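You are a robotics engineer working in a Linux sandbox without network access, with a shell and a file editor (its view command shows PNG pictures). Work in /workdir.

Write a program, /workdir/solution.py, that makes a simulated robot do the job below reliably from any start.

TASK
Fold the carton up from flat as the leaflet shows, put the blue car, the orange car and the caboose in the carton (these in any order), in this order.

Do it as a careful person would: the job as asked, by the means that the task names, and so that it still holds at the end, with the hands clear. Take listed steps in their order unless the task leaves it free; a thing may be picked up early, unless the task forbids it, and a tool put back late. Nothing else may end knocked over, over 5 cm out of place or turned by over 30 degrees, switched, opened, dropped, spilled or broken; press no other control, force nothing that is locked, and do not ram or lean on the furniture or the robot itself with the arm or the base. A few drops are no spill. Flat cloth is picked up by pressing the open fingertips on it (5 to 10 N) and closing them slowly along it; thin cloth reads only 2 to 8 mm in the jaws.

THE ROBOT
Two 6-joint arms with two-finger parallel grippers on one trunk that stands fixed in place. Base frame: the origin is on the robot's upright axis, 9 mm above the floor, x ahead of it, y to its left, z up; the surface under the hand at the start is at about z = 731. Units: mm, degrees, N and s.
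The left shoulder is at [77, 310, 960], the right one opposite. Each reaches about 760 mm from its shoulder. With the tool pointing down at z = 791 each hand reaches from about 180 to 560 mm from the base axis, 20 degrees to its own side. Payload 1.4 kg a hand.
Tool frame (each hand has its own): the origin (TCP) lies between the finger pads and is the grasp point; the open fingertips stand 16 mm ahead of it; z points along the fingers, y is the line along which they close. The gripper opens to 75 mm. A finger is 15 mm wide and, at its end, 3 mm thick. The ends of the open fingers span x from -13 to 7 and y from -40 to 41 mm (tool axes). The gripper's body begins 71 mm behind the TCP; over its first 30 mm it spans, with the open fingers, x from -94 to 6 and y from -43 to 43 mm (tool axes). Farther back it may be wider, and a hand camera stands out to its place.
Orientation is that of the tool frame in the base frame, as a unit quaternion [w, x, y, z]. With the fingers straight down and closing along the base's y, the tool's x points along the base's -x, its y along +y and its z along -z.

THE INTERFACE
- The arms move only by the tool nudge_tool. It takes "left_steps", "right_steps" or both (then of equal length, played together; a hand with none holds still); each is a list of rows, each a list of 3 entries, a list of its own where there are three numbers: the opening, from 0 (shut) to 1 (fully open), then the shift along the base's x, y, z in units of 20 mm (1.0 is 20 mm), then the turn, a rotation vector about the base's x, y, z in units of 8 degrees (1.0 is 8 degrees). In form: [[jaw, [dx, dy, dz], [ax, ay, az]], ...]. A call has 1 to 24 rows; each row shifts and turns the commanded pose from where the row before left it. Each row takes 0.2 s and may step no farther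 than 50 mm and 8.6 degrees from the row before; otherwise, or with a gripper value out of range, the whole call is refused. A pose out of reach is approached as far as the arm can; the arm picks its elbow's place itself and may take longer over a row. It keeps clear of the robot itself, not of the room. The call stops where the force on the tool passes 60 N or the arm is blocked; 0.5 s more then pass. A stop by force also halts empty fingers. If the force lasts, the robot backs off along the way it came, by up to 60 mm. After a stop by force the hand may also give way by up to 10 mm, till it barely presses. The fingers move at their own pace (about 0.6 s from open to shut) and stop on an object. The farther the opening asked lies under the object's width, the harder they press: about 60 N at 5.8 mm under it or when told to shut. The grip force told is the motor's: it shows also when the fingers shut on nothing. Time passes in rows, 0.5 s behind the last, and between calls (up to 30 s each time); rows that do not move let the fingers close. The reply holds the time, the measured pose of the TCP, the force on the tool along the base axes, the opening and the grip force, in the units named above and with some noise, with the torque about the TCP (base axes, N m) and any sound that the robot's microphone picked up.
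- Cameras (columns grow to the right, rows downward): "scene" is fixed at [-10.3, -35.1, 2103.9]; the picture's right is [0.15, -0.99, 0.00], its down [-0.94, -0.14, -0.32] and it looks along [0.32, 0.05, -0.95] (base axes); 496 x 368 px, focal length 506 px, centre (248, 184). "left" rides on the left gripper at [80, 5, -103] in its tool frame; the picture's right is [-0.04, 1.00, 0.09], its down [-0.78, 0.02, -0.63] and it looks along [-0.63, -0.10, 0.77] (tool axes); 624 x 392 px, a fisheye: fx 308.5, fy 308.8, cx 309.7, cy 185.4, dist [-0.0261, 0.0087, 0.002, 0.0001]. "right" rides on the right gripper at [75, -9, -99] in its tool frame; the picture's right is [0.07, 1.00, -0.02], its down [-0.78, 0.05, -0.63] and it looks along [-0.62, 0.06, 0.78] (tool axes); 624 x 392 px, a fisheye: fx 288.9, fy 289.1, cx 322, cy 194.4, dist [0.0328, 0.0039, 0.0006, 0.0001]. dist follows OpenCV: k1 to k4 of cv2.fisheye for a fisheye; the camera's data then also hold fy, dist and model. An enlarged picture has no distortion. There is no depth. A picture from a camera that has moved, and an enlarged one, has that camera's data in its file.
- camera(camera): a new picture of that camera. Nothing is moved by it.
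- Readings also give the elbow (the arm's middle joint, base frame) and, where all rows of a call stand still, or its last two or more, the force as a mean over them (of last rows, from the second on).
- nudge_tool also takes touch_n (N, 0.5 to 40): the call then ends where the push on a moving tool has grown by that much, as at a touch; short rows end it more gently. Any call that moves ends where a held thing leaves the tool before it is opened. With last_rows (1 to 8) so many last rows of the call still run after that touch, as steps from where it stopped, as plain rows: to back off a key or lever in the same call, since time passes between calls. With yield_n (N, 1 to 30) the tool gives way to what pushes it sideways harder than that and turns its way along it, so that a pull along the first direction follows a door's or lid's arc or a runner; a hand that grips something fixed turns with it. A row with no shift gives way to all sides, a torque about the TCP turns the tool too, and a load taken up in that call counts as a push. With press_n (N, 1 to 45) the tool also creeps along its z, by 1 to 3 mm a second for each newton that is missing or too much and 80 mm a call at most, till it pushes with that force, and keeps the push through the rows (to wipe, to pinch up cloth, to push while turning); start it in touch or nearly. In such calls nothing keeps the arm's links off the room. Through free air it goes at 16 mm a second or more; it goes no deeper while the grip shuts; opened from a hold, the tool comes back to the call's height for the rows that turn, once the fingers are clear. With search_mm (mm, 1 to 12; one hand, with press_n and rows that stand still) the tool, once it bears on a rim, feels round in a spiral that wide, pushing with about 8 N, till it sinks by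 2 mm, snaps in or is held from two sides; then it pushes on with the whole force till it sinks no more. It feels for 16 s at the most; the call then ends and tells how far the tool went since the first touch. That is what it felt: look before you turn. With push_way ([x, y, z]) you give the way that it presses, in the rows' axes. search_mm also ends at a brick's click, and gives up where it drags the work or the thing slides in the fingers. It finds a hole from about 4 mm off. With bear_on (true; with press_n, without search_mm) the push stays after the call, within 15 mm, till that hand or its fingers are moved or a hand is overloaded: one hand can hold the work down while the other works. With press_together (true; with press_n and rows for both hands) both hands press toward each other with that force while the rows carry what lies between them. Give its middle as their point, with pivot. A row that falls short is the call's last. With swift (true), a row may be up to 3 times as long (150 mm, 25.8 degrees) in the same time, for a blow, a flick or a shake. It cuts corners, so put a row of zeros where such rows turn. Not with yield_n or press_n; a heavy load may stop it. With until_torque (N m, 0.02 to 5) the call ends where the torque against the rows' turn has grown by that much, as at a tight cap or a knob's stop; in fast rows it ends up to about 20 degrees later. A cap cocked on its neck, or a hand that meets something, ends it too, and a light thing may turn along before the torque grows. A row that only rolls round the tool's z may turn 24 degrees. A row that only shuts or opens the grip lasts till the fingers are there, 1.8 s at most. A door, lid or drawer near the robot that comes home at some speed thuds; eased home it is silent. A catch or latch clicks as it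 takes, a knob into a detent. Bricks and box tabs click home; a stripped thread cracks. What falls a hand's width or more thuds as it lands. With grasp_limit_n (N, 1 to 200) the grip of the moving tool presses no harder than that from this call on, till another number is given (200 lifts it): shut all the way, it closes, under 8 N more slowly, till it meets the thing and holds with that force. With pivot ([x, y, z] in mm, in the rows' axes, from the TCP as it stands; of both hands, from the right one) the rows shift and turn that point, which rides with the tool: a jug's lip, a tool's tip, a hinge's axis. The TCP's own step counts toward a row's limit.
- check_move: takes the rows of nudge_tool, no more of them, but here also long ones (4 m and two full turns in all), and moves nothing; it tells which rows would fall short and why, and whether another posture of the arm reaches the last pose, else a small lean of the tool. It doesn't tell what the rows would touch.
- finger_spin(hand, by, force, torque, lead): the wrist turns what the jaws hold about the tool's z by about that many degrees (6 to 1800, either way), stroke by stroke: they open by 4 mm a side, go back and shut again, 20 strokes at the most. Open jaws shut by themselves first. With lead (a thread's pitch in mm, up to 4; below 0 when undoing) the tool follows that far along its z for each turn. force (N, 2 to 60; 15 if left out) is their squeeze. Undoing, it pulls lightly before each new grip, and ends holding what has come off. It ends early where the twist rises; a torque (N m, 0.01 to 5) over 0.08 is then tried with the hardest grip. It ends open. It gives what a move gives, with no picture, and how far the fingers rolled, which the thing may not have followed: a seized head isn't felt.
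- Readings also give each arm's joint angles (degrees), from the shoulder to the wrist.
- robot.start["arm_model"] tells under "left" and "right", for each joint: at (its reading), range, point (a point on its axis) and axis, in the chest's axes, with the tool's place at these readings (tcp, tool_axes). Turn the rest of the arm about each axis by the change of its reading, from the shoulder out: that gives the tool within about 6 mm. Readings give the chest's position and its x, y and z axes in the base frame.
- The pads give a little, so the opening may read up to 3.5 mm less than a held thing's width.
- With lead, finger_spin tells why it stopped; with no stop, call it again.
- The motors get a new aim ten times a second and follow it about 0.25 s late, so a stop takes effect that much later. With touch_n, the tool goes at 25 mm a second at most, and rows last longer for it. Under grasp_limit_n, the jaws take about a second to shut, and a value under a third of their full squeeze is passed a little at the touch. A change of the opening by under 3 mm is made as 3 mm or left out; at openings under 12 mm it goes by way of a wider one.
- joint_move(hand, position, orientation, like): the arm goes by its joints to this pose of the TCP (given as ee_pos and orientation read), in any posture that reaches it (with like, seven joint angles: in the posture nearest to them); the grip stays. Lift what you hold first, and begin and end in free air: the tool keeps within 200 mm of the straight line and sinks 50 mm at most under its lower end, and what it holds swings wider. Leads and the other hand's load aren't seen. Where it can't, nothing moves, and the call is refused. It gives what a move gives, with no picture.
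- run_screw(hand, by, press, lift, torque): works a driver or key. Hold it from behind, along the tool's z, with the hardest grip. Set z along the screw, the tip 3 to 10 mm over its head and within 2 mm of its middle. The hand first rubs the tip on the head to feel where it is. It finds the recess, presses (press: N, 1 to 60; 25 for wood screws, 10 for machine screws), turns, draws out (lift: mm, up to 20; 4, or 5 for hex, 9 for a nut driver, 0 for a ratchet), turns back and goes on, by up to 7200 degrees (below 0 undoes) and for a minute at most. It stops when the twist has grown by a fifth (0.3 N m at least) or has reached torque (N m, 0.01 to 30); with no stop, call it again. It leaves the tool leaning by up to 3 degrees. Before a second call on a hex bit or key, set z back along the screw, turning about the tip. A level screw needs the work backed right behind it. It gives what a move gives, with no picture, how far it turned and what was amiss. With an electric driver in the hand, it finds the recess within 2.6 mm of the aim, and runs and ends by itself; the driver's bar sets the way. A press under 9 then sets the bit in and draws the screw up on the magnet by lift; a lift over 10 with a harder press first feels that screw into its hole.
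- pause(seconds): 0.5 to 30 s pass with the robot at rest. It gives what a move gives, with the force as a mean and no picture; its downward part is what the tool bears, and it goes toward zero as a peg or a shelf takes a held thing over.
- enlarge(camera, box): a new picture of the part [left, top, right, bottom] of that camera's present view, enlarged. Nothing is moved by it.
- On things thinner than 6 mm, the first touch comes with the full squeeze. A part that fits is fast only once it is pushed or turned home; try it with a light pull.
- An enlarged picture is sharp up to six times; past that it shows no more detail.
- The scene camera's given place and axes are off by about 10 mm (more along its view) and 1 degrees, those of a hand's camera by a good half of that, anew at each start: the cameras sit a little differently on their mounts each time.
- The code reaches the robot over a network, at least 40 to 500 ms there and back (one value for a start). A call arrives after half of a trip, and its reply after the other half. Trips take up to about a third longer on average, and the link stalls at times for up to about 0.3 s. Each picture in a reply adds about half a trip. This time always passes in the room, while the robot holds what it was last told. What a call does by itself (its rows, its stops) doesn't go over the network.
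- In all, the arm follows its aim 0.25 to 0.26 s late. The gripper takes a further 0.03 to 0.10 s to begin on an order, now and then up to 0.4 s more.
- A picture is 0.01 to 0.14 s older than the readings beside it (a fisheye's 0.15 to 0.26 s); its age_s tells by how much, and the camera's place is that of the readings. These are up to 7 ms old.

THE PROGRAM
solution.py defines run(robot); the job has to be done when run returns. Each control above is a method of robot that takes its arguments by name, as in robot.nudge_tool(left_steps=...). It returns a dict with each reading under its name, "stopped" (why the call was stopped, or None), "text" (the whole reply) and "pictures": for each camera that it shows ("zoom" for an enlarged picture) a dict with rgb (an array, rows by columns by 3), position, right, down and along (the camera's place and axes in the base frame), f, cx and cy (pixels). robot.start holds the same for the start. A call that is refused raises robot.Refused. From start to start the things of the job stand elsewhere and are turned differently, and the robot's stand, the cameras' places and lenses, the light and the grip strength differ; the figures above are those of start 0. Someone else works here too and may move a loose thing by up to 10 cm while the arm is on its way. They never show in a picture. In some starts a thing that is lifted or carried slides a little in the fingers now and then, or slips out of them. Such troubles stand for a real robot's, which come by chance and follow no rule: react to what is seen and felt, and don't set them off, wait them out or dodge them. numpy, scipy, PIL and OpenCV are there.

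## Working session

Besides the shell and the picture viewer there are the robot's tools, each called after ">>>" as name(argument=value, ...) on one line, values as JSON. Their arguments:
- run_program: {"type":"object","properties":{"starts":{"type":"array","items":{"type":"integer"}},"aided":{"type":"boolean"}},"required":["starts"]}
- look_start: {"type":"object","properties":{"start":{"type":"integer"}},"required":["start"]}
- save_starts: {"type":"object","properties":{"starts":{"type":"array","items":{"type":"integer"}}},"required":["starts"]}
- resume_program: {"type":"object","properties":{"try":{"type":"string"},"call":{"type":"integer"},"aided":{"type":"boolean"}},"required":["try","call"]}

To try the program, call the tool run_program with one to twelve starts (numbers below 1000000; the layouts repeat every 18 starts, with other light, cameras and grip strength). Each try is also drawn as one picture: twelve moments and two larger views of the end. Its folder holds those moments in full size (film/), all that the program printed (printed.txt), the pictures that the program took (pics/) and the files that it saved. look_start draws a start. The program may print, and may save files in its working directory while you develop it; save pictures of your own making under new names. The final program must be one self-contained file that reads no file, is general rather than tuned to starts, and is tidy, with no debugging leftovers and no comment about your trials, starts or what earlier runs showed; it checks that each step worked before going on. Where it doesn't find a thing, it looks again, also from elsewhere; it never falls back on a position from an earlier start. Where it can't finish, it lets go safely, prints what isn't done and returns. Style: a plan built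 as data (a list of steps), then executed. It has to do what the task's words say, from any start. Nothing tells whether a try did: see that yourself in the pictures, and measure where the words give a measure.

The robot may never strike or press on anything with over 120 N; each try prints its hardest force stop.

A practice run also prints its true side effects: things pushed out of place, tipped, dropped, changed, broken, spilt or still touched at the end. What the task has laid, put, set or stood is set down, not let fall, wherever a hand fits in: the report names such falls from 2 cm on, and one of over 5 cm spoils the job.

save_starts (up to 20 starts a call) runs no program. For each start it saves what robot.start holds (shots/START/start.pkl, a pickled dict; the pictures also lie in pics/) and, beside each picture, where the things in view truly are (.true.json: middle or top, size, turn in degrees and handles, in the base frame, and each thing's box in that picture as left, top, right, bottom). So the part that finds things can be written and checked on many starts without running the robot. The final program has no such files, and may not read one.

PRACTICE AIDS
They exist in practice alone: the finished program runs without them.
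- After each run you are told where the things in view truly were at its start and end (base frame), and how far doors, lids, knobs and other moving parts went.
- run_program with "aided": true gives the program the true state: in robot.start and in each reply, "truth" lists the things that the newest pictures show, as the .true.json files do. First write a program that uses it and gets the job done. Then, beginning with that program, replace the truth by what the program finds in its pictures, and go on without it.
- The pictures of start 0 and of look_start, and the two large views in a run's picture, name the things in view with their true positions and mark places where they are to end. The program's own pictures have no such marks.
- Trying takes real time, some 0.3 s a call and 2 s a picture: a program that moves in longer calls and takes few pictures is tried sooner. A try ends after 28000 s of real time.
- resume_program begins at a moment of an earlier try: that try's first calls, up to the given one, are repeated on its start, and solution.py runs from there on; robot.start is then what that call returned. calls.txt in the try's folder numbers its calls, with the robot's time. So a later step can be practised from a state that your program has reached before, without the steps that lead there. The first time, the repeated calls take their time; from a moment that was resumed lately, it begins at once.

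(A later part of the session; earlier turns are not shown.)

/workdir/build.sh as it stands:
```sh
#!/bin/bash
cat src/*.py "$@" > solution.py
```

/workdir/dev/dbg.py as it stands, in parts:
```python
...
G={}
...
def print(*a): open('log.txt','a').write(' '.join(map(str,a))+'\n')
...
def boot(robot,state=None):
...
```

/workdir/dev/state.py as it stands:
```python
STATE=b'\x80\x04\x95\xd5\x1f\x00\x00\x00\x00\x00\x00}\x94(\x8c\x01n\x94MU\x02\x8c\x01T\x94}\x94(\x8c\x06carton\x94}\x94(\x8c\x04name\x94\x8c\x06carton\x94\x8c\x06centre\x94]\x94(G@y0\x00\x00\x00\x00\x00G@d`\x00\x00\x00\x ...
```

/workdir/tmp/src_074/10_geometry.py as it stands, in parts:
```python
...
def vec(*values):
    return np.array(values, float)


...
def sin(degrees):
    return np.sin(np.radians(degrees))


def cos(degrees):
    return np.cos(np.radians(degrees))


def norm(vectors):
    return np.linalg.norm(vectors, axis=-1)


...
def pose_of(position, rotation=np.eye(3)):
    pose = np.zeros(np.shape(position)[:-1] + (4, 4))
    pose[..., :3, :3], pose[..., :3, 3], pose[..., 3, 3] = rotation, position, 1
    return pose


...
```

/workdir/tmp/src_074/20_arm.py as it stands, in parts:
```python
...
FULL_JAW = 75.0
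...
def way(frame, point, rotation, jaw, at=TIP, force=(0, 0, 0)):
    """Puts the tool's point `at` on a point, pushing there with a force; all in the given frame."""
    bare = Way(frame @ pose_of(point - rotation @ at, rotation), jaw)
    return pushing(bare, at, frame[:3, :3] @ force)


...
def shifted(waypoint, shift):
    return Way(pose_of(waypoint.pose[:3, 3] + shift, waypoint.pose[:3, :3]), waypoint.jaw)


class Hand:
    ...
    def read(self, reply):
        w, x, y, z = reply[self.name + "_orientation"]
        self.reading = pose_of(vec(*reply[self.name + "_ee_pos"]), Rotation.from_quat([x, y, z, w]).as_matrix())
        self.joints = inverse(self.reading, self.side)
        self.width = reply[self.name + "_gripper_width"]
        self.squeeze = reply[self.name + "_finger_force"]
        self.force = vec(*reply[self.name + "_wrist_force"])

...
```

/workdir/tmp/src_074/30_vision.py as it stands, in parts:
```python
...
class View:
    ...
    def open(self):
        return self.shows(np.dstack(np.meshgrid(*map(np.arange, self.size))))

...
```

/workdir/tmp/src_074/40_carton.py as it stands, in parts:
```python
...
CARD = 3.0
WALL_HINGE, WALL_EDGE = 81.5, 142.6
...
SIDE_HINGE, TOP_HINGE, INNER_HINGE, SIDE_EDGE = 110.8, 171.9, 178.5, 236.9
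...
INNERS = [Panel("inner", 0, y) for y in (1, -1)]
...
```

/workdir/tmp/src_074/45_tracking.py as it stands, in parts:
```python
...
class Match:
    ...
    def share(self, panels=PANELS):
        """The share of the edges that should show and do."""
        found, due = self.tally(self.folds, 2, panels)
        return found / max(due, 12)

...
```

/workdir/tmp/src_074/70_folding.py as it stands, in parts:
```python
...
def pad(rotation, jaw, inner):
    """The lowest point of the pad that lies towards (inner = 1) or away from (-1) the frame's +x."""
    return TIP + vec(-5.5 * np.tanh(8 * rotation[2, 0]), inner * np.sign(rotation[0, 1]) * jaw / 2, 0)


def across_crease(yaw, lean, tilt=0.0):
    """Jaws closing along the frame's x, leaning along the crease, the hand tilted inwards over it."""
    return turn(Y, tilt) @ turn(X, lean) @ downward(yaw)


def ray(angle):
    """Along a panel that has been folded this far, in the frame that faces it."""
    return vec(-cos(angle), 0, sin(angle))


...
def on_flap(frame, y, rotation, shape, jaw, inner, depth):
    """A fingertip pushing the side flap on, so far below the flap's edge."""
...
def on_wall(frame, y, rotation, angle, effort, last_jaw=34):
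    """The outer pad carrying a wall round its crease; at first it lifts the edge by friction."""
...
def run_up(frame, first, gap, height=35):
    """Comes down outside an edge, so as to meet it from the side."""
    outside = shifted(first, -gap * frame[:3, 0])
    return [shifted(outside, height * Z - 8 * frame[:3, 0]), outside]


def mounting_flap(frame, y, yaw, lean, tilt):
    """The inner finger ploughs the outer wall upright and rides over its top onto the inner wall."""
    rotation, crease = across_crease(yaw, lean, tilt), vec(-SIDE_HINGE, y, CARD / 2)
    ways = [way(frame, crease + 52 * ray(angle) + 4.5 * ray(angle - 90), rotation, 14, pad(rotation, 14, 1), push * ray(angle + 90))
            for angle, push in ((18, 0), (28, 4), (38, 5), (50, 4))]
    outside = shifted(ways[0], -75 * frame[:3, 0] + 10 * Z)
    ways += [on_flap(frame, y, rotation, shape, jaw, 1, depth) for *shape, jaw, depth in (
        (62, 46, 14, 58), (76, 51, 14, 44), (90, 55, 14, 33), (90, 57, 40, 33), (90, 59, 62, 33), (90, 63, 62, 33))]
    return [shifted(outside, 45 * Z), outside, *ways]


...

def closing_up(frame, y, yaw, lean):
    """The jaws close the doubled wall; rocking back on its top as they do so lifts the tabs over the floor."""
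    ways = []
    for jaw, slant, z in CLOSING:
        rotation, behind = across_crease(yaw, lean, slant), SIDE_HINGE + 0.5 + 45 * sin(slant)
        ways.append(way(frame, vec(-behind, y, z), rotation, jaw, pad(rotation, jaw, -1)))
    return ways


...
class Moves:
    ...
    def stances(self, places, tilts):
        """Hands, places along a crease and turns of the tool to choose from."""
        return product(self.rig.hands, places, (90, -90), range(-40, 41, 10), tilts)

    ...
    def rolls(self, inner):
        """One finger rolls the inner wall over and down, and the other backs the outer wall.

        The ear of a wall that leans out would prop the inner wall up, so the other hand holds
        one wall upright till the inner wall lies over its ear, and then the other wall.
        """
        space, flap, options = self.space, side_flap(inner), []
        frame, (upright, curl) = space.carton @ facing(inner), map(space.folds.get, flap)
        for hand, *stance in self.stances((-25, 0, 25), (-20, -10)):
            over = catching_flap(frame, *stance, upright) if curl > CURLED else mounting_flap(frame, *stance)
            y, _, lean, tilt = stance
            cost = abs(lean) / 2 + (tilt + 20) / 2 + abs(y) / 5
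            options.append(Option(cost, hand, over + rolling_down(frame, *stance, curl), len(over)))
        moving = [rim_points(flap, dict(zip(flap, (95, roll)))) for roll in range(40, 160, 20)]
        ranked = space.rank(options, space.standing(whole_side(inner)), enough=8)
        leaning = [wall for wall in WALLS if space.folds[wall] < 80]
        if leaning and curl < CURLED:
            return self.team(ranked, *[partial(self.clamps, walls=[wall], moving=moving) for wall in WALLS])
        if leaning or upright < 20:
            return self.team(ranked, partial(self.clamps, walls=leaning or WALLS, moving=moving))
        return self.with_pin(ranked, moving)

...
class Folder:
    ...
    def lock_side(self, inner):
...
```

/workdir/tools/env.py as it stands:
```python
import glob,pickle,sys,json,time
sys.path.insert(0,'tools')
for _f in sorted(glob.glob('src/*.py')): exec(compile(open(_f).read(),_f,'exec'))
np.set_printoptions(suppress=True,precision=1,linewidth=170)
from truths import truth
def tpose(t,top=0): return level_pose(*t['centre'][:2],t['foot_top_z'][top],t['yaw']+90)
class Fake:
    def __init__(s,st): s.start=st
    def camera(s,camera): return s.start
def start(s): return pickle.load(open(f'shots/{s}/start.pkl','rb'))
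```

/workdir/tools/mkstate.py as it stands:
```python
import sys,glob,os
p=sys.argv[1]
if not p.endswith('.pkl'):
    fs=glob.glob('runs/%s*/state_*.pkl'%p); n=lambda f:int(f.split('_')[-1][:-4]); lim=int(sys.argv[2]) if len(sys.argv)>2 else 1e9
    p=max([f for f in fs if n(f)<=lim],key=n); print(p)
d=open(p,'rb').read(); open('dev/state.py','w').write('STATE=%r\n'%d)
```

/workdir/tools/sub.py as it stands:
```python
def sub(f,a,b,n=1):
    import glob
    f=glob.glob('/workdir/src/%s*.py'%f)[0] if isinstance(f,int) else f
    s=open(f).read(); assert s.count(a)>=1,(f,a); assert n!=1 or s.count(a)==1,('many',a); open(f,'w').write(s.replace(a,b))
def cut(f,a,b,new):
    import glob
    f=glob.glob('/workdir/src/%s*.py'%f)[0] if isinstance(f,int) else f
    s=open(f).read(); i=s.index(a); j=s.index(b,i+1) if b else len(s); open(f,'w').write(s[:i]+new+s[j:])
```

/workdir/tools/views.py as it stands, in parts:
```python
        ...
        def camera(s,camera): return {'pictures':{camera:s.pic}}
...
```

```bash
cd /workdir && cat tools/lg.sh; tools/lg.sh 074_start21 364 413; tools/lg.sh 074_start21 600 638; tools/lg.sh 074_start35 447 485;  tools/lg.sh 074_start20 471 553
```

```text
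#!/bin/bash
# compact log: lg.sh RUN [from-call [to-call]]
awk -v a=${2:-0} -v b=${3:-99999} '$1+0>0{n=$1+0} n>=a&&n<=b' runs/$1/log.txt | grep -vE "hoist|down|follow" | sed 's/ c=(\([0-9]*\), \([0-9-]*\), \([0-9]*\), \([0-9-]*\))/ c\1,\2,\3,\4/; s/\.[0-9]* / /g; s/\.[0-9]*\]/]/g' | tr -s ' ' | cut -c1-${W:-125}
364 t800 r1001 c179 LOOK 71 72 79 79 82 77 33 22 38 43 err 0 0 0 0 0 0 1 2 -2 0 | -2 1 0
== inner 0 -1 10 sb0
368 hover l sh0 [-2 0 0] [ 0 -0 0]
373 hold l [ 1 2 -0] w7 g10 F [-2 2 19] H-1 fw=89 lfe=78 low=15 rfe=84
377 hover r sh0 [0 5 1] [ 0 -0 0]
380 under r [ 0 -1 -0] w15 g0 F [-6 -1 2] H18 fw=88 low=18 riw=1 row=35 rwt=49
381 w9 r [1 4 1] w62 g0 F [4 1 2] H22 low=19 rbe=98 rfe=89 riw=4 row=80 rwt=67 c412,133,744,-74
386 hover l sh0 [-3 -2 0] [-0 0 0]
391 hold l [-3 5 -3] w8 g9 F [-3 1 16] H2 bw=88 fw=79 low=22 rbe=89 rfe=87 riw=5 row=79 rwt=69
392 w8 r [ 0 7 15] w38 g2 F [-8 -6 24] H19 fw=91 lfe=78 low=2 rbe=94 rfe=106 riw=18 row=90 rwt=94
While trying to roll the side walls over till their tabs click: something props the inner wall up
405 match 2 sh0.93
413 located bl[0 -2 -1 y0 r0 L+0]
413 t928 r1178 c217 LOOK 72 72 78 79 82 77 51 14 38 62 err 0 -1 0 0 0 0 1 2 -2 0 | -1 0 1
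== inner 0 -1 10 sb1
600 t1360 r1741 c314 LOOK 89 90 90 90 86 88 44 90 179 62 err 0 1 0 0 0 -1 2 0 0 0 | -1 1 0
604 hover l sh0 [0 1 0 ] [-0 0 0 ]
608 hold l [-4 5 -4] w0 g32 F [-1 -1 27] H0 
612 hover r sh0 [-0 3 0] [ 0 -0 -0]
615 under r [1 1 2] w14 g0 F [-7 -4 3] H27 
616 w9 r [ 2 4 -1 ] w62 g0 F [7 4 0] H27 rbe=89 rfe=88 riw=11 row=67 rwt=80
617 w8 r [ -3 -12 23] w37 g0 F [ 2 -14 36] H26 rbe=114 rfe=111 riw=23 row=57 rwt=90 c429,121,744,-89
While trying to roll the side walls over till their tabs click: something props the inner wall up
638 located bl[0 2 -1 y0 r0 L+0]
638 t1433 r1831 c330 LOOK 89 90 90 90 87 88 52 90 179 65 err -1 1 0 0 1 -1 -2 0 0 5 | 2 4 0
== inner 0 -1 5 sb4
CAN'T dev stop
Not done: roll the side walls over till their tabs click (1 of 2 left)
Not done: put the cars in the carton (3 of 3 left)
END 642 1443.9
447 t909 r1291 c221 LOOK 87 88 90 90 82 83 32 90 179 39 err 0 0 0 0 0 0 2 0 0 -1 | 0 1 0
== inner 0 -1 6 sb0
451 hover l sh0 [-0 0 0] [-0 0 -0 ]
454 hold l [ 0 -1 -8 ] w0 g35 F [-9 3 31] H-1 bw=85 c406,177,750,-108
459 hover r sh0 [-1 -3 -1] [0 0 0 ]
463 under r [-0 -0 2] w14 g0 F [-2 -8 4] H32 rbe=82 rfe=84 riw=5 row=42 rwt=55
464 w9 r [-1 5 1] w62 g0 F [0 2 0] H32 rbe=88 rfe=89 riw=8 row=80 rwt=67
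465 w8 r [-0 -3 23] w38 g0 F [ -9 -10 41] H32 bw=86 rbe=90 rfe=90 riw=10 row=90 rwt=74
While trying to roll the side walls over till their tabs click: something props the inner wall up
478 match 3 sh0.80
485 match 3 sh0.91
485 t1001 r1559 c380 LOOK 87 87 90 90 86 86 50 90 179 44 err 0 1 0 0 0 -1 0 0 0 3 | 2 1 0
== inner 0 -1 inf sb1
471 t925 r1311 c231 LOOK 87 90 90 90 80 86 29 90 179 44 err 0 1 0 0 0 0 0 0 0 4 | -1 1 0
== inner 0 -1 0 sb0
475 hover l sh0 [-2 -0 -0] [0 0 0]
480 hold l [-6 -0 -3] w0 g37 F [ 0 0 28] H-2 
484 hover r sh0 [ 6 4 -0 ] [-0 1 0]
487 under r [1 4 3] w14 g0 F [-2 -5 2] H28 rbe=87 rfe=83 riw=1 row=36 rwt=50
488 w9 r [2 4 1] w62 g0 F [-1 -3 1] H28 rbe=88 rfe=87 riw=7 row=62 rwt=83
489 w8 r [-1 -7 21] w38 g1 F [ 5 -10 34] H29 rbe=90 rfe=93 riw=-1 row=66 rwt=106
While trying to roll the side walls over till their tabs click: something props the inner wall up
502 match 3 sh0.92
502 t973 r1428 c278 LOOK 88 90 90 90 83 86 35 90 179 59 err 0 0 0 0 0 0 1 0 0 1 | -1 2 0
== inner 0 -1 inf sb1
506 hover l sh0 [-4 -3 -0 ] [ 0 -0 0]
509 grip l [ 0 -0 1] w2 g33 F [-2 -2 0] H-3 fw=90 rfe=86 c379,252,747,-107
510 haul l [-1 -1 -3 ] w2 g33 F [-2 2 4] H-2 fw=91 rfe=88 c384,196,747,-90
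526 located bl[-2 2 -1 y0 r0 L+0]
526 t1040 r1481 c286 LOOK 91 90 90 90 88 86 34 90 179 58 err 0 1 0 0 0 -1 1 0 0 2 | -1 -1 1
530 hover l sh0 [-0 -2 -0] [ 0 0 -0]
533 hold l [-4 0 -6] w0 g45 F [-1 1 32] H2 
537 hover r sh0 [-2 -1 1] [ 0 -0 0]
538 under r [3 2 2] w14 g0 F [-1 -6 3] H32 rbe=87 row=36 rwt=61
539 w9 r [-0 -2 -3] w62 g1 F [1 3 2] H33 riw=2 row=41 rwt=77
540 w8 r [ 3 -14 -2] w37 g2 F [-3 -9 4] H32 rbe=96 rfe=96 riw=7 row=6 rwt=148
542 w24 r [ 6 -1 0] w8 g0 F [ 3 7 -1] H33 rbe=85 rfe=85 riw=3 row=2 rwt=122
544 seat r [ -5 -101 -12] w7 g0 F [-1 -1 32] H31 liw=86 rbe=97 rfe=96 riw=5 row=0 rwt=139
545 off r [ 3 -104 68] w21 g0 F [ 2 3 -4] H32 fw=90 rbe=82 rfe=83 riw=1 row=12
553 match 2 sh0.91
553 t1091 r1574 c301 LOOK 90 88 90 90 83 82 12 90 179 90 err 0 0 0 0 0 0 0 0 0 5 | -1 0 0
== inner 0 -1 20 sb2
```

```bash
cd /workdir && ls dev tools tmp/*.py | tr '\n' ' '; cat tmp/v.py; cat > dev/t7.py <<'EOF'


def run(robot):
    job=boot(robot,STATE); rig=job.rig
    G['split']=SPL
    def hook():
        if G['spy'].n>FROM: [rig.robot.camera(camera=c) for c in CAMS]
    G['hook']=hook
    try: ACT(job)
    except Trouble as e: print("CAN'T",e)
EOF
cat > dev/p.py <<'EOF'
SPL=2; FROM=463; CAMS=('right','left')
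ACT=lambda job: job.folder.lock_side(INNERS[1])
EOF
python3 tools/mkstate.py runs/074_start35/state_447.pkl; ./build.sh dev/dbg.py dev/state.py dev/p.py dev/t7.py
```

```text
tmp/a.py tmp/b.py tmp/c.py tmp/d.py tmp/d2.py tmp/d3.py tmp/e.py tmp/f.py tmp/g.py tmp/h.py tmp/i.py tmp/j.py tmp/k.py tmp/prof.py tmp/v.py  dev: c10.py c7.py dbg.py e1.py e10.py e11.py e12.py e2.py e3.py e4.py e5.py e6.py e7.py e8.py e9.py ff.py kin.py lib0.py state.py t1.py t2.py t3.py t4.py t5.py t6.py  tools: brief.sh calfit.py clean.py dry.py env.py lay.py lay2.py lg.sh mkstate.py mont.py rect.py stiff.py sub.py truths.py views.py import pickle,glob,sys,numpy as np,cv2
ims=[]
for f in sys.argv[1:]:
    d=pickle.load(open(f,'rb'))
    if d['cam']!='scene':
        im=np.array(d['pic']['rgb'],np.uint8).copy(); cv2.putText(im,'%d %s'%(d['n'],d['cam'][0]),(2,12),0,.45,(255,255,0)); ims.append(im)
ims=ims[:6]; ims+=[ims[0]*0]*(-len(ims)%2)
cv2.imwrite('tmp/m.png',np.vstack([np.hstack(ims[i:i+2]) for i in range(0,len(ims),2)])[...,::-1])
```

>>> resume_program(try="074_start35", call=447, aided=true)

```text
start 35: the program ran to its end; ended at 990 s after 106 calls; force stops 0; side effects: the hand isn't clear of stock box; picture: runs/075_start35/film.png
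truly, at the start (base frame, mm): carton middle [388.0, 150.0, 750.0], turned -76.0 degrees; blue car middle [442.0, -144.0, 773.0], turned 2.0 degrees; carton inside top [392.0, 151.0, 752.0], turned -76.0 degrees; orange car middle [443.0, -202.0, 774.0], turned -2.0 degrees; caboose middle [331.0, 422.0, 774.0], turned 52.0 degrees; carton right front ear middle [317.0, -18.0, 750.0], turned to 0.0 degrees (shut 90.0, open 0.0); carton left outer wall middle [353.0, 287.0, 750.0], turned to 0.0 degrees (shut 90.0, open 0.0); stock box kit board middle [387.0, 149.0, 744.0], turned -84.0 degrees; carton front wall middle [280.0, 122.0, 750.0], turned to 0.0 degrees (shut 90.0, open 0.0); carton left front ear middle [245.0, 263.0, 750.0], turned to 0.0 degrees (shut 90.0, open 0.0); carton left wall top middle [345.0, 320.0, 750.0], turned to 0.0 degrees (shut 90.0, open 0.0); carton left inner wall middle [337.0, 352.0, 750.0], turned to 0.0 degrees (shut 90.0, open 0.0); carton back wall middle [497.0, 178.0, 750.0], turned to 0.0 degrees (shut 90.0, open 0.0); carton right wall top middle [432.0, -20.0, 750.0], turned to 0.0 degrees (shut 90.0, open 0.0); carton left back ear middle [460.0, 317.0, 750.0], turned to 0.0 degrees (shut 90.0, open 0.0); carton right inner wall middle [440.0, -52.0, 750.0], turned to 0.0 degrees (shut 90.0, open 0.0)
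truly, at the end (base frame, mm): carton middle [405.0, 178.0, 750.0], turned -108.0 degrees; blue car middle [440.0, -146.0, 773.0], turned 0.0 degrees; carton inside top [409.0, 176.0, 752.0], turned -108.0 degrees; orange car middle [442.0, -202.0, 774.0], turned -2.0 degrees; caboose middle [339.0, 433.0, 774.0], turned 52.0 degrees; carton right wall top middle [372.0, 75.0, 812.0], turned to 80.6 degrees (shut 90.0, open 0.0); carton right inner wall middle [373.0, 79.0, 782.0], turned to 98.6 degrees (shut 90.0, open 0.0); carton right outer wall middle [371.0, 72.0, 781.0], turned to 89.6 degrees (shut 90.0, open 0.0); carton left inner wall middle [438.0, 276.0, 781.0], turned to 88.5 degrees (shut 90.0, open 0.0); carton left outer wall middle [440.0, 283.0, 781.0], turned to 89.5 degrees (shut 90.0, open 0.0); carton right back ear middle [414.0, 61.0, 780.0], turned to 89.7 degrees (shut 90.0, open 0.0); carton right front ear middle [329.0, 89.0, 780.0], turned to 89.7 degrees (shut 90.0, open 0.0); carton left wall top middle [439.0, 280.0, 811.0], turned to 90.8 degrees (shut 90.0, open 0.0); carton left front ear middle [397.0, 294.0, 780.0], turned to 89.7 degrees (shut 90.0, open 0.0); carton back wall middle [483.0, 152.0, 781.0], turned to 89.1 degrees (shut 90.0, open 0.0); stock box kit board middle [387.0, 148.0, 744.0], turned -84.0 degrees
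truly, parts that move: carton right front ear turns from 90 (shut) to 0 (open) degrees: 0 at the start, -9.3 to 102.3 on the way, 89.7 at the end; carton left outer wall turns from 90 (shut) to 0 (open) degrees: 0 at the start, 0 to 90.4 on the way, 89.5 at the end; carton front wall turns from 90 (shut) to 0 (open) degrees: 0 at the start, 0 to 92.5 on the way, 87.1 at the end; carton left front ear turns from 90 (shut) to 0 (open) degrees: 0 at the start, -9.3 to 101.8 on the way, 89.7 at the end; carton left wall top turns from 90 (shut) to 0 (open) degrees: 0 at the start, 0 to 99.4 on the way, 90.8 at the end; carton left inner wall turns from 90 (shut) to 0 (open) degrees: 0 at the start, -0.1 to 99.7 on the way, 88.5 at the end; carton back wall turns from 90 (shut) to 0 (open) degrees: 0 at the start, 0 to 101.6 on the way, 89.1 at the end; carton right wall top turns from 90 (shut) to 0 (open) degrees: 0 at the start, 0 to 99.4 on the way, 80.6 at the end
```

```bash
cd /workdir && tools/lg.sh 075_start35; ls runs/075_start35/view* | tr '\n' ' ' | sed 's/runs.075_start35.view_//g'
```

```text
453 hover l sh0 [ 0 -0 0] [-0 0 -0]
456 hold l [-2 -0 -7] w0 g35 F [-8 1 33] H0 bw=87 fw=87 lbe=90 lfe=90 liw=88 low=90 lwt=91 rbe=83 rfe=82 riw=2 row=32 rwt=36 
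461 hover r sh0 [-1 -3 -1] [0 0 0 ]
464 under r [-2 -2 1] w14 g0 F [-1 -7 3] H33 rbe=84 rfe=84 riw=6 row=39 rwt=56
467 w2 r [2 9 2] w14 g0 F [ 1 0 -5] H32 rbe=87 rfe=87 riw=3 row=61 rwt=37
470 w4 r [-0 2 -0] w14 g0 F [ 1 -1 -3] H32 bw=86 rbe=86 row=62 rwt=36 c406,176,750,-108
473 w6 r [-1 3 0] w14 g0 F [-1 -9 1] H31 rbe=90 rfe=90 riw=4 row=90 rwt=49
476 w8 r [-1 3 -1] w62 g0 F [1 8 1] H31 rbe=89 rfe=89 riw=8 row=81 rwt=67
479 w9 r [-1 2 0] w62 g0 F [-3 -9 2] H32 row=82 rwt=65
482 w2 r [-2 3 0] w50 g0 F [-2 -8 1] H32 rbe=90 rfe=90 row=90 rwt=66
485 w4 r [-2 -0 -0] w46 g1 F [-2 -8 3] H32 riw=10 row=89 rwt=84
488 w6 r [-2 -3 1] w46 g1 F [-1 -4 6] H31 riw=16 rwt=99
491 w8 r [-1 -0 3] w38 g1 F [-1 -2 5] H32 riw=36 row=90
 ! 492 stopped in row 3 (right hand): the held thing left the tool; the commanded pose is now the measured one
495 w2 r [-1 -2 2] w35 g3 F [ -2 -10 4] H39 riw=44
498 w4 r [ 0 -0 3] w35 g2 F [ -2 -10 5] H39 riw=54
501 w6 r [ 0 -0 2] w35 g1 F [ -2 -11 4] H38 
504 w8 r [-0 -0 1] w31 g10 F [-2 -8 3] H38 riw=60 rwt=98
 ! 505 stopped in row 2 (right hand): the held thing left the tool; the commanded pose is now the measured one
508 w10 r [-0 -0 2] w26 g9 F [2 4 4] H39 riw=85 rwt=81 c406,177,750,-108
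511 w12 r [ 0 -0 2] w26 g9 F [3 9 4] H39 
 ! 512 stopped in row 2 (right hand): the held thing left the tool; the commanded pose is now the measured one
515 w14 r [ 1 -1 -0] w20 g6 F [-1 -3 -1] H40 riw=99 rwt=72
518 w16 r [ 1 -2 -2 ] w14 g2 F [ 2 9 -2] H41 riw=107 rwt=70
 ! 519 stopped in row 1 (right hand): the held thing left the tool; the commanded pose is now the measured one
522 w18 r [ 1 -2 -1] w14 g2 F [-2 -4 -3] H40 
525 w20 r [ 1 -1 -2] w9 g19 F [ 3 12 -2] H40 riw=111 rwt=69
528 w22 r [ 1 -1 -2] w9 g19 F [ 4 12 -3] H40 
531 w24 r [ 1 -1 -2] w9 g19 F [ 2 11 -2] H39 
534 w2 r [0 0 3 ] w20 g2 F [ -1 -12 2] H39 riw=94 rwt=75
537 w4 r [ 0 -2 -1] w14 g0 F [ 3 11 -3] H40 riw=100 rwt=79
540 w6 r [ 0 -1 -1] w14 g0 F [ 3 10 -2] H40 
 ! 541 heard: click, click
543 w8 r [ 0 -1 -3] w9 g13 F [ 2 11 0] H40 riw=101 rwt=80
546 w10 r [ 0 -1 -3] w9 g13 F [ 3 11 0] H39 
549 w12 r [ 0 -1 -3] w9 g12 F [ 3 11 0] H40 
551 seat r [ -8 -113 -12] w9 g12 F [ 5 9 45] H38 riw=100 rwt=81
552 off r [ 1 -102 67] w22 g0 F [ 1 2 -4] H39 bw=88 riw=99
453.pkl 461.pkl 466.pkl 467.pkl 469.pkl 470.pkl 472.pkl 473.pkl 475.pkl 476.pkl 478.pkl 479.pkl 481.pkl 482.pkl 484.pkl 485.pkl 487.pkl 488.pkl 490.pkl 491.pkl 494.pkl 495.pkl 497.pkl 498.pkl 500.pkl 501.pkl 503.pkl 504.pkl 507.pkl 508.pkl 510.pkl 511.pkl 514.pkl 515.pkl 517.pkl 518.pkl 521.pkl 522.pkl 524.pkl 525.pkl 527.pkl 528.pkl 530.pkl 531.pkl 533.pkl 534.pkl 536.pkl 537.pkl 539.pkl 540.pkl 542.pkl 543.pkl 545.pkl 546.pkl 548.pkl 549.pkl 
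```

```bash
cd /workdir && python3 tmp/v.py runs/075_start35/view_{478,479,481,482,484,485}.pkl
```

```text
(no output)
```

View /workdir/tmp/m.png

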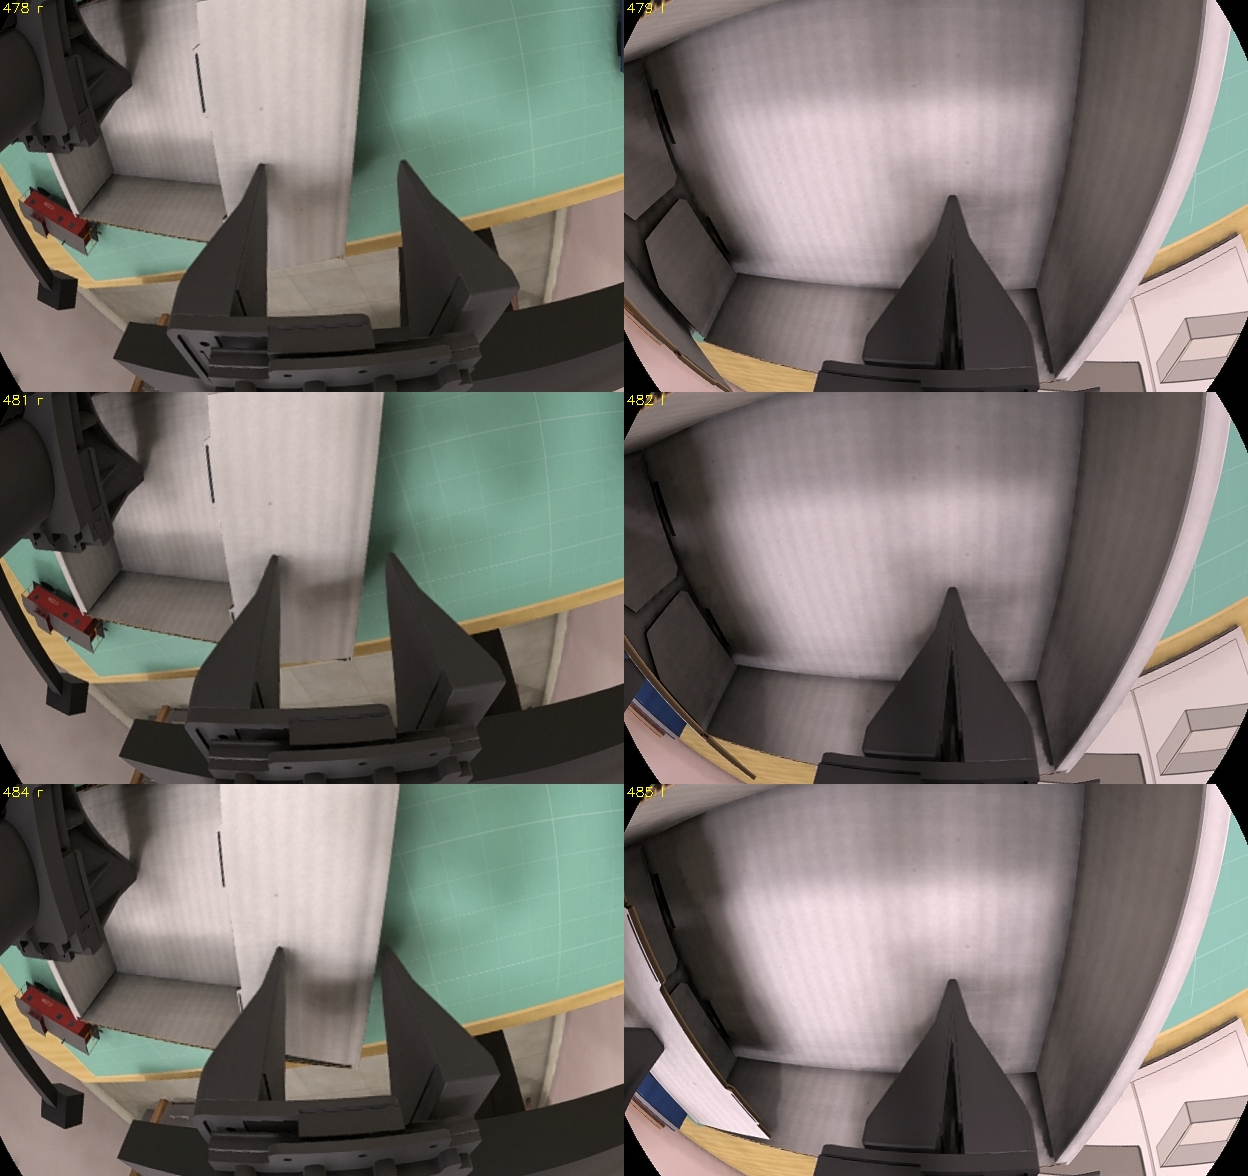

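```bash
cd /workdir && cat src/45_tracking.py; cat tmp/a.py
```

```text
# ---------------------------------------------------------------- following the carton in pictures

FLAT_BOUNDS = np.array([(flat_corners(panel).min(0), flat_corners(panel).max(0)) for panel in PANELS])[:, :, None, :2]
ROLLED_IN = np.array([panel.kind in ("floor", "ear", "inner") for panel in PANELS])[RIMS.panel]
FOLD_RANGES = {"wall": range(0, 97, 3), "ear": range(-12, 112, 4), "outer": range(0, 94, 6), "inner": range(0, 181, 6)}


def panel_poses(folds):
    return np.array([panel_pose(panel, folds) for panel in PANELS])


def folded(rims, poses):
    """The places, directions and face normals of rim points on the folded carton."""
    rotations, shifts = poses[rims.panel, :3, :3], poses[rims.panel, :3, 3]
    points, tangents = (np.einsum("nij,nj->ni", rotations, vectors) for vectors in (rims.point, rims.tangent))
    return points + shifts, tangents, rotations[..., 2] * rims.face[:, None]


def first_card(eye, targets, poses, own):
    """How far along each line from the eye to a target (which is at 1) it meets a panel other than its own."""
    eyes, ends = ((points - poses[:, None, :3, 3]) @ poses[:, :3, :3] for points in (eye, targets))
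    shares = (CARD / 2 - eyes[..., 2]) / (ends[..., 2] - eyes[..., 2] + 1e-9)
    spots = (eyes + shares[..., None] * (ends - eyes))[..., :2]
    hits = ((spots > FLAT_BOUNDS[:, 0] - 1) & (spots < FLAT_BOUNDS[:, 1] + 1)).all(-1) & (shares > 0)
    hits[own, np.arange(len(own))] = False
    return np.where(hits, shares, np.inf).min(0)


def showing_rims(eye, folds):
    """The rim points that an eye in the carton's frame sees as an edge from card to something darker."""
    poses = panel_poses(folds)
    points, tangents, normals = folded(RIMS, poses)
    sight = unit(eye - points)
    aside = np.cross(tangents, sight)
    turned = (sight * normals).sum(1) > 0.12
    flutes = (RIMS.kind > CREASE) & ((sight * np.cross(tangents, normals)).sum(1) > 0.35)
    slot = RIMS.kind == SLOT
    likely = (turned | flutes & ~slot & (points[:, 2] > 15)) & (norm(aside) > 0.4)
    for inner in INNERS:
        if is_rolled(inner, folds):
            likely &= ~(ROLLED_IN & (RIMS.point[:, 1] * inner.y > 0))
    rims, places, aside = RIMS[likely], points[likely], unit(aside[likely])
    in_view = first_card(eye, places - aside + 4 * sight[likely], poses, rims.panel) > 1
    card_left, card_right = (np.isfinite(first_card(eye, places + k * aside, poses, rims.panel)) for k in (-5, 5))
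    showing = in_view & (turned[likely] | card_left) & ((flutes | slot)[likely] | ~card_right)
    return rims[showing], places[showing], tangents[likely][showing]


class Edges:
    """A picture's edges from card to something darker, sorted by the way they face."""

    def __init__(self, view):
        self.view, self.image = view, view.whiteness()
        slopes = [cv2.Sobel(blurred(self.image, 0.7), -1, *order) / -8 for order in ((1, 0), (0, 1))]
        crests = cv2.Canny(*[np.int16(1000 * slope) for slope in slopes], 45, 90, L2gradient=True) > 0
        heading = np.arctan2(slopes[1], slopes[0])
        self.distances = np.array([
            cv2.distanceTransform(np.uint8(~(crests & (np.cos(heading - k * np.pi / 4) > 0.78))), cv2.DIST_L2, 3)
            for k in range(8)])
        self.open = view.open()

    def nearness(self, points, normals, sigma):
        """1 where a point falls on an edge that faces its way, 0 far from one, NaN where it is hidden."""
        row, column = self.view.cells(points)
        heading = np.round(np.arctan2(normals[..., 1], normals[..., 0]) * 4 / np.pi).astype(int) % 8
        return np.where(self.open[row, column], np.exp(-(self.distances[heading, row, column] / sigma)**2 / 2), np.nan)

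    def expected(self, carton, folds):
        """The rims that should show, their places in the carton's frame, and the way they face in the picture."""
        rims, points, tangents = showing_rims(within(carton, self.view.pose[:3, 3]), folds)
        return rims, points, edge_frames(self.view, points, tangents, np.linalg.inv(carton) @ self.view.pose)[2]

    def tally(self, carton, folds, sigma):
        """For each panel, how much edge is found and how much should show; rims that overlap count once."""
        rims, points, normals = self.expected(carton, folds)
        fits = self.nearness(carry(carton, points), normals, sigma)
        seen = np.isfinite(fits)
        pixels = self.view.project(carry(carton, points[seen]))
        weights = 1 / np.exp(-cdist(pixels, pixels, "sqeuclidean") / 18).sum(1)
        return np.array([np.bincount(rims.panel[seen], amounts, len(PANELS)) for amounts in (weights * fits[seen], weights)])

    def search(self, carton, folds, span, swing, step):
        """The best place of the carton within span mm and swing degrees, and the evidence for it."""
        _, points, normals = self.expected(carton, folds)
        offsets, thin = np.arange(-span, span + 1, step), 1 + step // 4
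        shifts, found = vec(*product(offsets, offsets, [0])), []
        for yaw in np.arange(-swing, swing + 0.1, step / 2):
            places = carry(carton, points[::thin] @ turn(Z, yaw).T + shifts[:, None])
            scores = thin * np.nansum(self.nearness(places, normals[::thin], 1.5 + step / 2) - 0.4, -1) - norm(shifts) / 20
            found.append((scores.max(), *shifts[scores.argmax()], yaw))
        score, *place = max(found)
        return score, carton @ level_pose(*place)


class Match:
    """Lays the folded carton on a set of pictures; each hand may be a little off where it is thought to be."""

    def __init__(self, views, carton, folds):
        self.pictures = list(map(Edges, views))
        self.carton, self.folds = carton, dict(folds)
        self.tools = [view.hand.true_pose(view.joints) for view in views]
        self.mounts = [np.linalg.inv(tool) @ view.hand.camera_pose(view) for tool, view in zip(self.tools, views)]
        self.set_slips(np.zeros((len(views), 6)))

    def set_slips(self, slips):
        self.slips = slips
        for picture, tool, mount, slip in zip(self.pictures, self.tools, self.mounts, slips):
            picture.view.pose = nudged(tool, slip) @ mount

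    def tally(self, folds, sigma, panels=PANELS):
        amounts = sum(picture.tally(self.carton, folds, sigma) for picture in self.pictures)
        return amounts[:, list(map(PANELS.index, panels))].sum(1)

    def share(self, panels=PANELS):
        """The share of the edges that should show and do."""
        found, due = self.tally(self.folds, 2, panels)
        return found / max(due, 12)

    def evidence(self):
        found, due = self.tally(self.folds, 2)
        return found - due / 2

    def place(self, wide):
        self.set_slips(0 * self.slips)
        if wide:
            self.carton = max((picture.search(self.carton, self.folds, 128, 40, 8) for picture in self.pictures), key=first_of)[1]
        places = [picture.search(self.carton, self.folds, 21, 6, 3)[1] for picture in self.pictures]
        self.carton = nudged(places[0], np.mean([change_between(places[0], place) for place in places], 0))
        self.set_slips(np.array([change_between(tool, self.carton @ np.linalg.inv(place) @ tool)
                                 for tool, place in zip(self.tools, places)]))

    def scan(self, panels):
        """Tries all angles of these creases, coarsely and then finely."""
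        expected = vec(*[self.folds[panel] for panel in panels])

        def ranked(choices, sigma):
            def score(angles):
                found, due = self.tally({**self.folds, **dict(zip(panels, angles))}, sigma)
                return found - due / 2 - min(norm(angles - expected) / 8, 8 if expected[-1] > ROLLED else 2)
            return sorted(choices, key=score, reverse=True)

        choices = vec(*product(*[FOLD_RANGES[panel.kind] for panel in panels]))
        if len(panels) > 1 and self.share(panels) > 0.8:
            choices = choices[norm(choices - expected) < 25]
        if panels[0] in WALLS and self.held_square():
            choices = choices[choices[:, 0] > 70]
        coarse = ranked(choices, 5)[:2]
        steps = vec(*product((0, -2, 2, -4, 4), repeat=len(panels)))
        self.folds.update(zip(panels, ranked(np.vstack([angles + steps for angles in [expected, *coarse]]), 2.5)[0]))

    def refine(self, reaches, leeway):
        """Fits the carton's place and folds (known to about leeway mm and degrees) and the hands' slips to the edges."""
        self.folds.update(self.held_square())
        start, angles = self.carton, vec(*self.folds.values())
        play = [0.3 if panel in self.held_square() else leeway for panel in self.folds]
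        spread = np.r_[leeway, leeway, leeway / 3, play, np.tile((4, 4, 3, 0.7, 0.7, 0.7), len(self.pictures))]
        values = np.r_[np.zeros(3 + len(angles)), self.slips.ravel()]

        def adopt(trial):
            self.carton = start @ level_pose(*trial[:2], 0, trial[2])
            self.folds = dict(zip(self.folds, angles + trial[3:3 + len(angles)]))
            self.set_slips(trial[3 + len(angles):].reshape(-1, 6))
            return self.carton @ panel_poses(self.folds)

        def misses(trial):
            poses = adopt(trial)
            return np.concatenate([((view.project(folded(rims, poses)[0]) - found) * normals).sum(1)
                                   for view, rims, found, normals in pairs])

        for reach in reaches:
            pairs, poses = [], adopt(values)
            for picture in self.pictures:
                view, rims = picture.view, picture.expected(self.carton, self.folds)[0]
                found, normals, good = snap_to_edges(view, picture.image, *folded(rims, poses)[:2], view.pose, reach)
                pairs.append((view, rims[good], found[good], normals[good]))
            values = robust_fit(misses, values, spread, max(0.7, reach / 3))
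        adopt(values)

    def held_square(self):
        """The creases that the rolled side walls hold at their final angles."""
        rolled = [inner for inner in INNERS if is_rolled(inner, self.folds)]
        panels = sum(map(whole_side, rolled), WALLS if len(rolled) == 2 else [])
        return {panel: 179.0 if panel in INNERS else 89.5 for panel in panels}

    def measure(self, wide):
        self.place(wide)
        self.refine((8, 4), 5)
        for _ in range(3):
            before = dict(self.folds)
            for panels in [[panel] for panel in WALLS + EARS if panel not in self.held_square()] + list(map(side_flap, OUTERS)):
                self.scan(panels)
            self.refine((6, 3, 2), 10)
            if max(abs(self.folds[panel] - before[panel]) for panel in before) < 8:
                break


exec(open('tools/dry.py').read())
_print=print
def print(*a,**k): LOG.append(' '.join(map(str,a))[-40:])
box='box' in sys.argv
for a in [a for a in sys.argv[1:] if a!='box']:
    s,*d=map(int,a.split(',')); job=dry(s,'runs/058_start8/state_438.pkl' if box else None); space=job.space; t=time.time(); LOG.clear()
    if box: job.folder.clicked=set(INNERS)
    if d: space.carton=space.board@level_pose(d[0],d[1],0,d[2])
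    c=space.carton; job.execute(); job.finish()
    _print(a,c[:2,3].round(),round(yaw_of(c)),len(space.cars),'|'.join(LOG),[round(within(space.carton,c.pose[:3,3])[0]) for c in space.cars.values()],'%.0fs'%(time.time()-t),flush=True)
```

```bash
cd /workdir
python3 - <<'EOF'
exec(open('tools/sub.py').read())
cut(70,'def mounting_flap','def closing_up','''def astride_flap(frame, y, yaw, lean, slant, roll, reach):
    """The inner fingertip on the inner wall, so far from its crease, and the other behind the outer wall, below its top."""
    jaw = max((10 + reach * sin(roll)) / cos(slant) + 2, (16 + reach * cos(roll)) / sin(-slant))
    return on_flap(frame, y, across_crease(yaw, lean, slant), (90, roll), min(jaw, FULL_JAW), 1, 58 - reach)


def mounting_flap(frame, y, yaw, lean, tilt):
    """The inner finger ploughs the outer wall upright and rides onto the inner wall; the other keeps it from falling back."""
    ways = []
    for angle, push in ((18, 0), (28, 4), (38, 5), (50, 4), (65, 4), (78, 4)):
        rotation = across_crease(yaw, lean, np.interp(angle, (30, 70), (tilt / 2, tilt)))
        point, jaw = vec(-SIDE_HINGE, y, CARD / 2) + 52 * ray(angle) + 4.5 * ray(angle - 90), np.interp(angle, (50, 78), (14, 45))
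        ways.append(way(frame, point, rotation, jaw, pad(rotation, jaw, 1), push * ray(angle + 90)))
    outside = shifted(ways[0], -75 * frame[:3, 0] + 10 * Z)
    ways.append(on_flap(frame, y, rotation, (84, 55), jaw, 1, 58))
    last = astride_flap(frame, y, yaw, lean, tilt, 64, 25)
    return [shifted(outside, 45 * Z), outside, *ways, on_flap(frame, y, rotation, (90, 60), last.jaw, 1, 45), last]


def catching_flap(frame, y, yaw, lean, tilt, upright):
    """The open jaws come down round a flap that has sprung back curled, and the outer pad stands it up."""
    frame = frame @ pose_of((WALL_HINGE - SIDE_HINGE) * X)
    ways = [on_wall(frame, y, across_crease(yaw, lean, np.interp(angle, (50, 90), (tilt / 2, tilt))), angle, 0.5, FULL_JAW)
            for angle in np.linspace(max(16, upright - 5), 95, 8)]
    return run_up(frame, ways[0], 9, 60) + ways


def rolling_down(frame, y, yaw, lean, tilt, curl):
    """The inner finger rolls the inner wall down into the carton."""
    rolls = np.linspace(np.clip(curl, 70, 110), 145, 8)
    stages = zip(np.interp(rolls, (70, 115, 145), (tilt, -20, -8)), rolls, np.interp(rolls, (70, 145), (26, 44)))
    return [astride_flap(frame, y, yaw, lean, *stage) for stage in stages] + closing_up(frame, y, yaw, lean)


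''')
sub(70,"for hand, *stance in self.stances((-25, 0, 25), (-20, -10)):","for hand, *stance in self.stances((-25, 0, 25), (-38, -30, -22)):")
sub(70,"cost = abs(lean) / 2 + (tilt + 20) / 2 + abs(y) / 5\n","cost = abs(lean) / 2 + tilt + 38 + abs(y) / 5\n")
sub(45,'''        if len(panels) > 1 and self.share(panels) > 0.8:
            choices = choices[norm(choices - expected) < 25]
''','''        if len(panels) > 1:
            at_rest = (choices[:, 0] > 70) | (choices[:, 1] < 135)
            choices = choices[at_rest & (norm(choices - expected) < (25 if self.share(panels) > 0.8 else np.inf))]
''')
EOF
cat tools/dry.py; tools/lg.sh 074_start21 63 108; tools/lg.sh 074_start20 99 118; grep "out of reach" runs/074*/log.txt | cut -c 20-200; grep -n "^76 \|^98 " runs/074_start21/calls.txt
```

```text
# planner without the simulator: hands go exactly where they are told
import glob
exec(open('tools/env.py').read())
def DBG(*a): pass
def SPLIT(w,n=0): return [(0,len(w))]
LOG=[]; G={}
def I(v): return ' '.join('%d'%round(x) for x in v)
def DBG5(job,part,efforts): LOG.append((part[:2] if isinstance(part,str) else part.kind[0]+''.join('-0+'[k+1] for k in part[1:]))+' %.0f'%efforts[part])
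def _play(self,paths,*a,**k):
    for h,w in paths.items():
        h.joints=h.solve([w[-1]])[0][0]; h.reading=h.command=forward(h.joints,h.side)[0]; h.jaw=w[-1].jaw; h.goal=w[-1]
        h.width=36 if k.get('grasp_limit_n')==CAR_GRIP or h.load else max(h.jaw,h.jaw+15 if h.jaw==47 else 0)
    self.clicks+=2*(k.get('grasp_limit_n')==12 and not any(h.load for h in paths) and 0==list(paths.values())[0][0].jaw)
Rig.play=_play; Rig.allows=lambda *a:True
Eyes.apparent_carton=lambda s,h,held:s.space.carton
Eyes.apparent_car=lambda s,h,n:s.space.cars[n]
Eyes.locate_car=Eyes.look_over=lambda *a:None
_sc=Folder.shift_carton
def sc(s,h): _sc(s,h); c=s.space.carton; LOG.append('MOVED %d %d %d'%(*c[:2,3],yaw_of(c)))
Folder.shift_carton=sc
def dry(s,state=None):
    job=Job(Fake(start(s))); T=truth(s); space=job.space; space.carton,space.board=tpose(T['carton']),tpose(T['stock box kit board'],1)
    for n in MODELS:
        if n in T: space.cars[n]=Car(level_pose(*T[n]['centre'],T[n]['yaw']),vec(*T[n]['size']),90*(T[n]['tilt']>45))
    if state:
        st=pickle.load(open(state,'rb')); space.folds={Panel(*k):v for k,v in st['folds'].items()}
    return job
63 found ca[3 -5 -2 y1 r0 L-6] bl[-2 -1 -1 y0 r0 L+0] or[1 3 1 y1 r90 L+0]
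== wall -1 0 5 sb0
67 hover l sh0 [-0 -2 -0] [ 0 -0 -0]
74 close l [-147 3 -7] w65 g12 F [-1 1 32] H0 c476,128,744,-65
75 tilt l [-132 2 26] w63 g12 F [-5 -2 35] H-1 fw=34
 ! 76 left hand out of reach, approached as far as the arm can: row 6 (row 6: joint 4 at its end (1 is at the shoulder); shor
While trying to raise the front and the back wall: a pose was out of reach
 ! 79 left hand out of reach, approached as far as the arm can: row 2 (row 2: joint 4 at its end (1 is at the shoulder); shor
86 t144 r136 c21 LOOK 13 0 0 0 0 0 0 0 0 0 err -1 0 0 0 0 1 0 0 0 0 | -1 0 0
== wall -1 0 6 sb0
92 hover l sh0 [-1 -2 -0] [ 0 -0 0]
96 close l [-142 7 -5] w67 g8 F [-3 -1 33] H1 
97 tilt l [-123 6 30] w62 g16 F [-3 -2 38] H0 fw=54
 ! 98 left hand out of reach, approached as far as the arm can: row 6 (row 6: joint 4 at its end (1 is at the shoulder); shor
While trying to raise the front and the back wall: a pose was out of reach
 ! 101 left hand out of reach, approached as far as the arm can: row 1 (row 1: joint 4 at its end (1 is at the shoulder); sho
108 t196 r202 c35 LOOK 24 0 0 0 0 0 0 0 0 0 err 0 0 0 0 0 1 0 0 0 0 | -1 1 0
== wall -1 0 2 sb0
99 t175 r218 c44 LOOK 15 14 0 0 0 0 0 0 0 0 err 0 0 -3 0 0 1 0 -1 2 1 | -1 -1 1
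== wall 1 0 6 sb0
103 hover l sh0 [-2 -2 1] [-0 0 0]
107 close l [-136 -89 -6] w64 g10 F [-1 -1 31] H-1 c349,186,746,-70
 ! 108 stopped in row 8 (left hand): the force on the tool passed its limit at 66 N (the readings are from after the stop); t
While trying to raise the front and the back wall: stopped in row 8 (left hand): the force on the tool passed its limit at 66
118 t220 r286 c62 LOOK 15 19 0 0 0 0 0 0 0 0 err 1 -1 1 0 0 0 -1 0 1 1 | -3 -1 0
== wall 1 0 5 sb0
g.txt:  ! 646 left hand out of reach, approached as far as the arm can: row 5 (row 5: joint 4 at its end (1 is at the shoulder); short by 7.0 mm and 0.0 degrees)
g.txt:  ! 76 left hand out of reach, approached as far as the arm can: row 6 (row 6: joint 4 at its end (1 is at the shoulder); short by 19.0 mm and 0.0 degrees)
g.txt:While trying to raise the front and the back wall: a pose was out of reach
g.txt:  ! 79 left hand out of reach, approached as far as the arm can: row 2 (row 2: joint 4 at its end (1 is at the shoulder); short by 13.0 mm and 0.0 degrees)
g.txt:  ! 98 left hand out of reach, approached as far as the arm can: row 6 (row 6: joint 4 at its end (1 is at the shoulder); short by 10.0 mm and 0.0 degrees)
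g.txt:While trying to raise the front and the back wall: a pose was out of reach
g.txt:  ! 101 left hand out of reach, approached as far as the arm can: row 1 (row 1: joint 4 at its end (1 is at the shoulder); short by 7.0 mm and 0.0 degrees)
76:76 130.4 s nudge_tool
98:98 181.0 s nudge_tool
```

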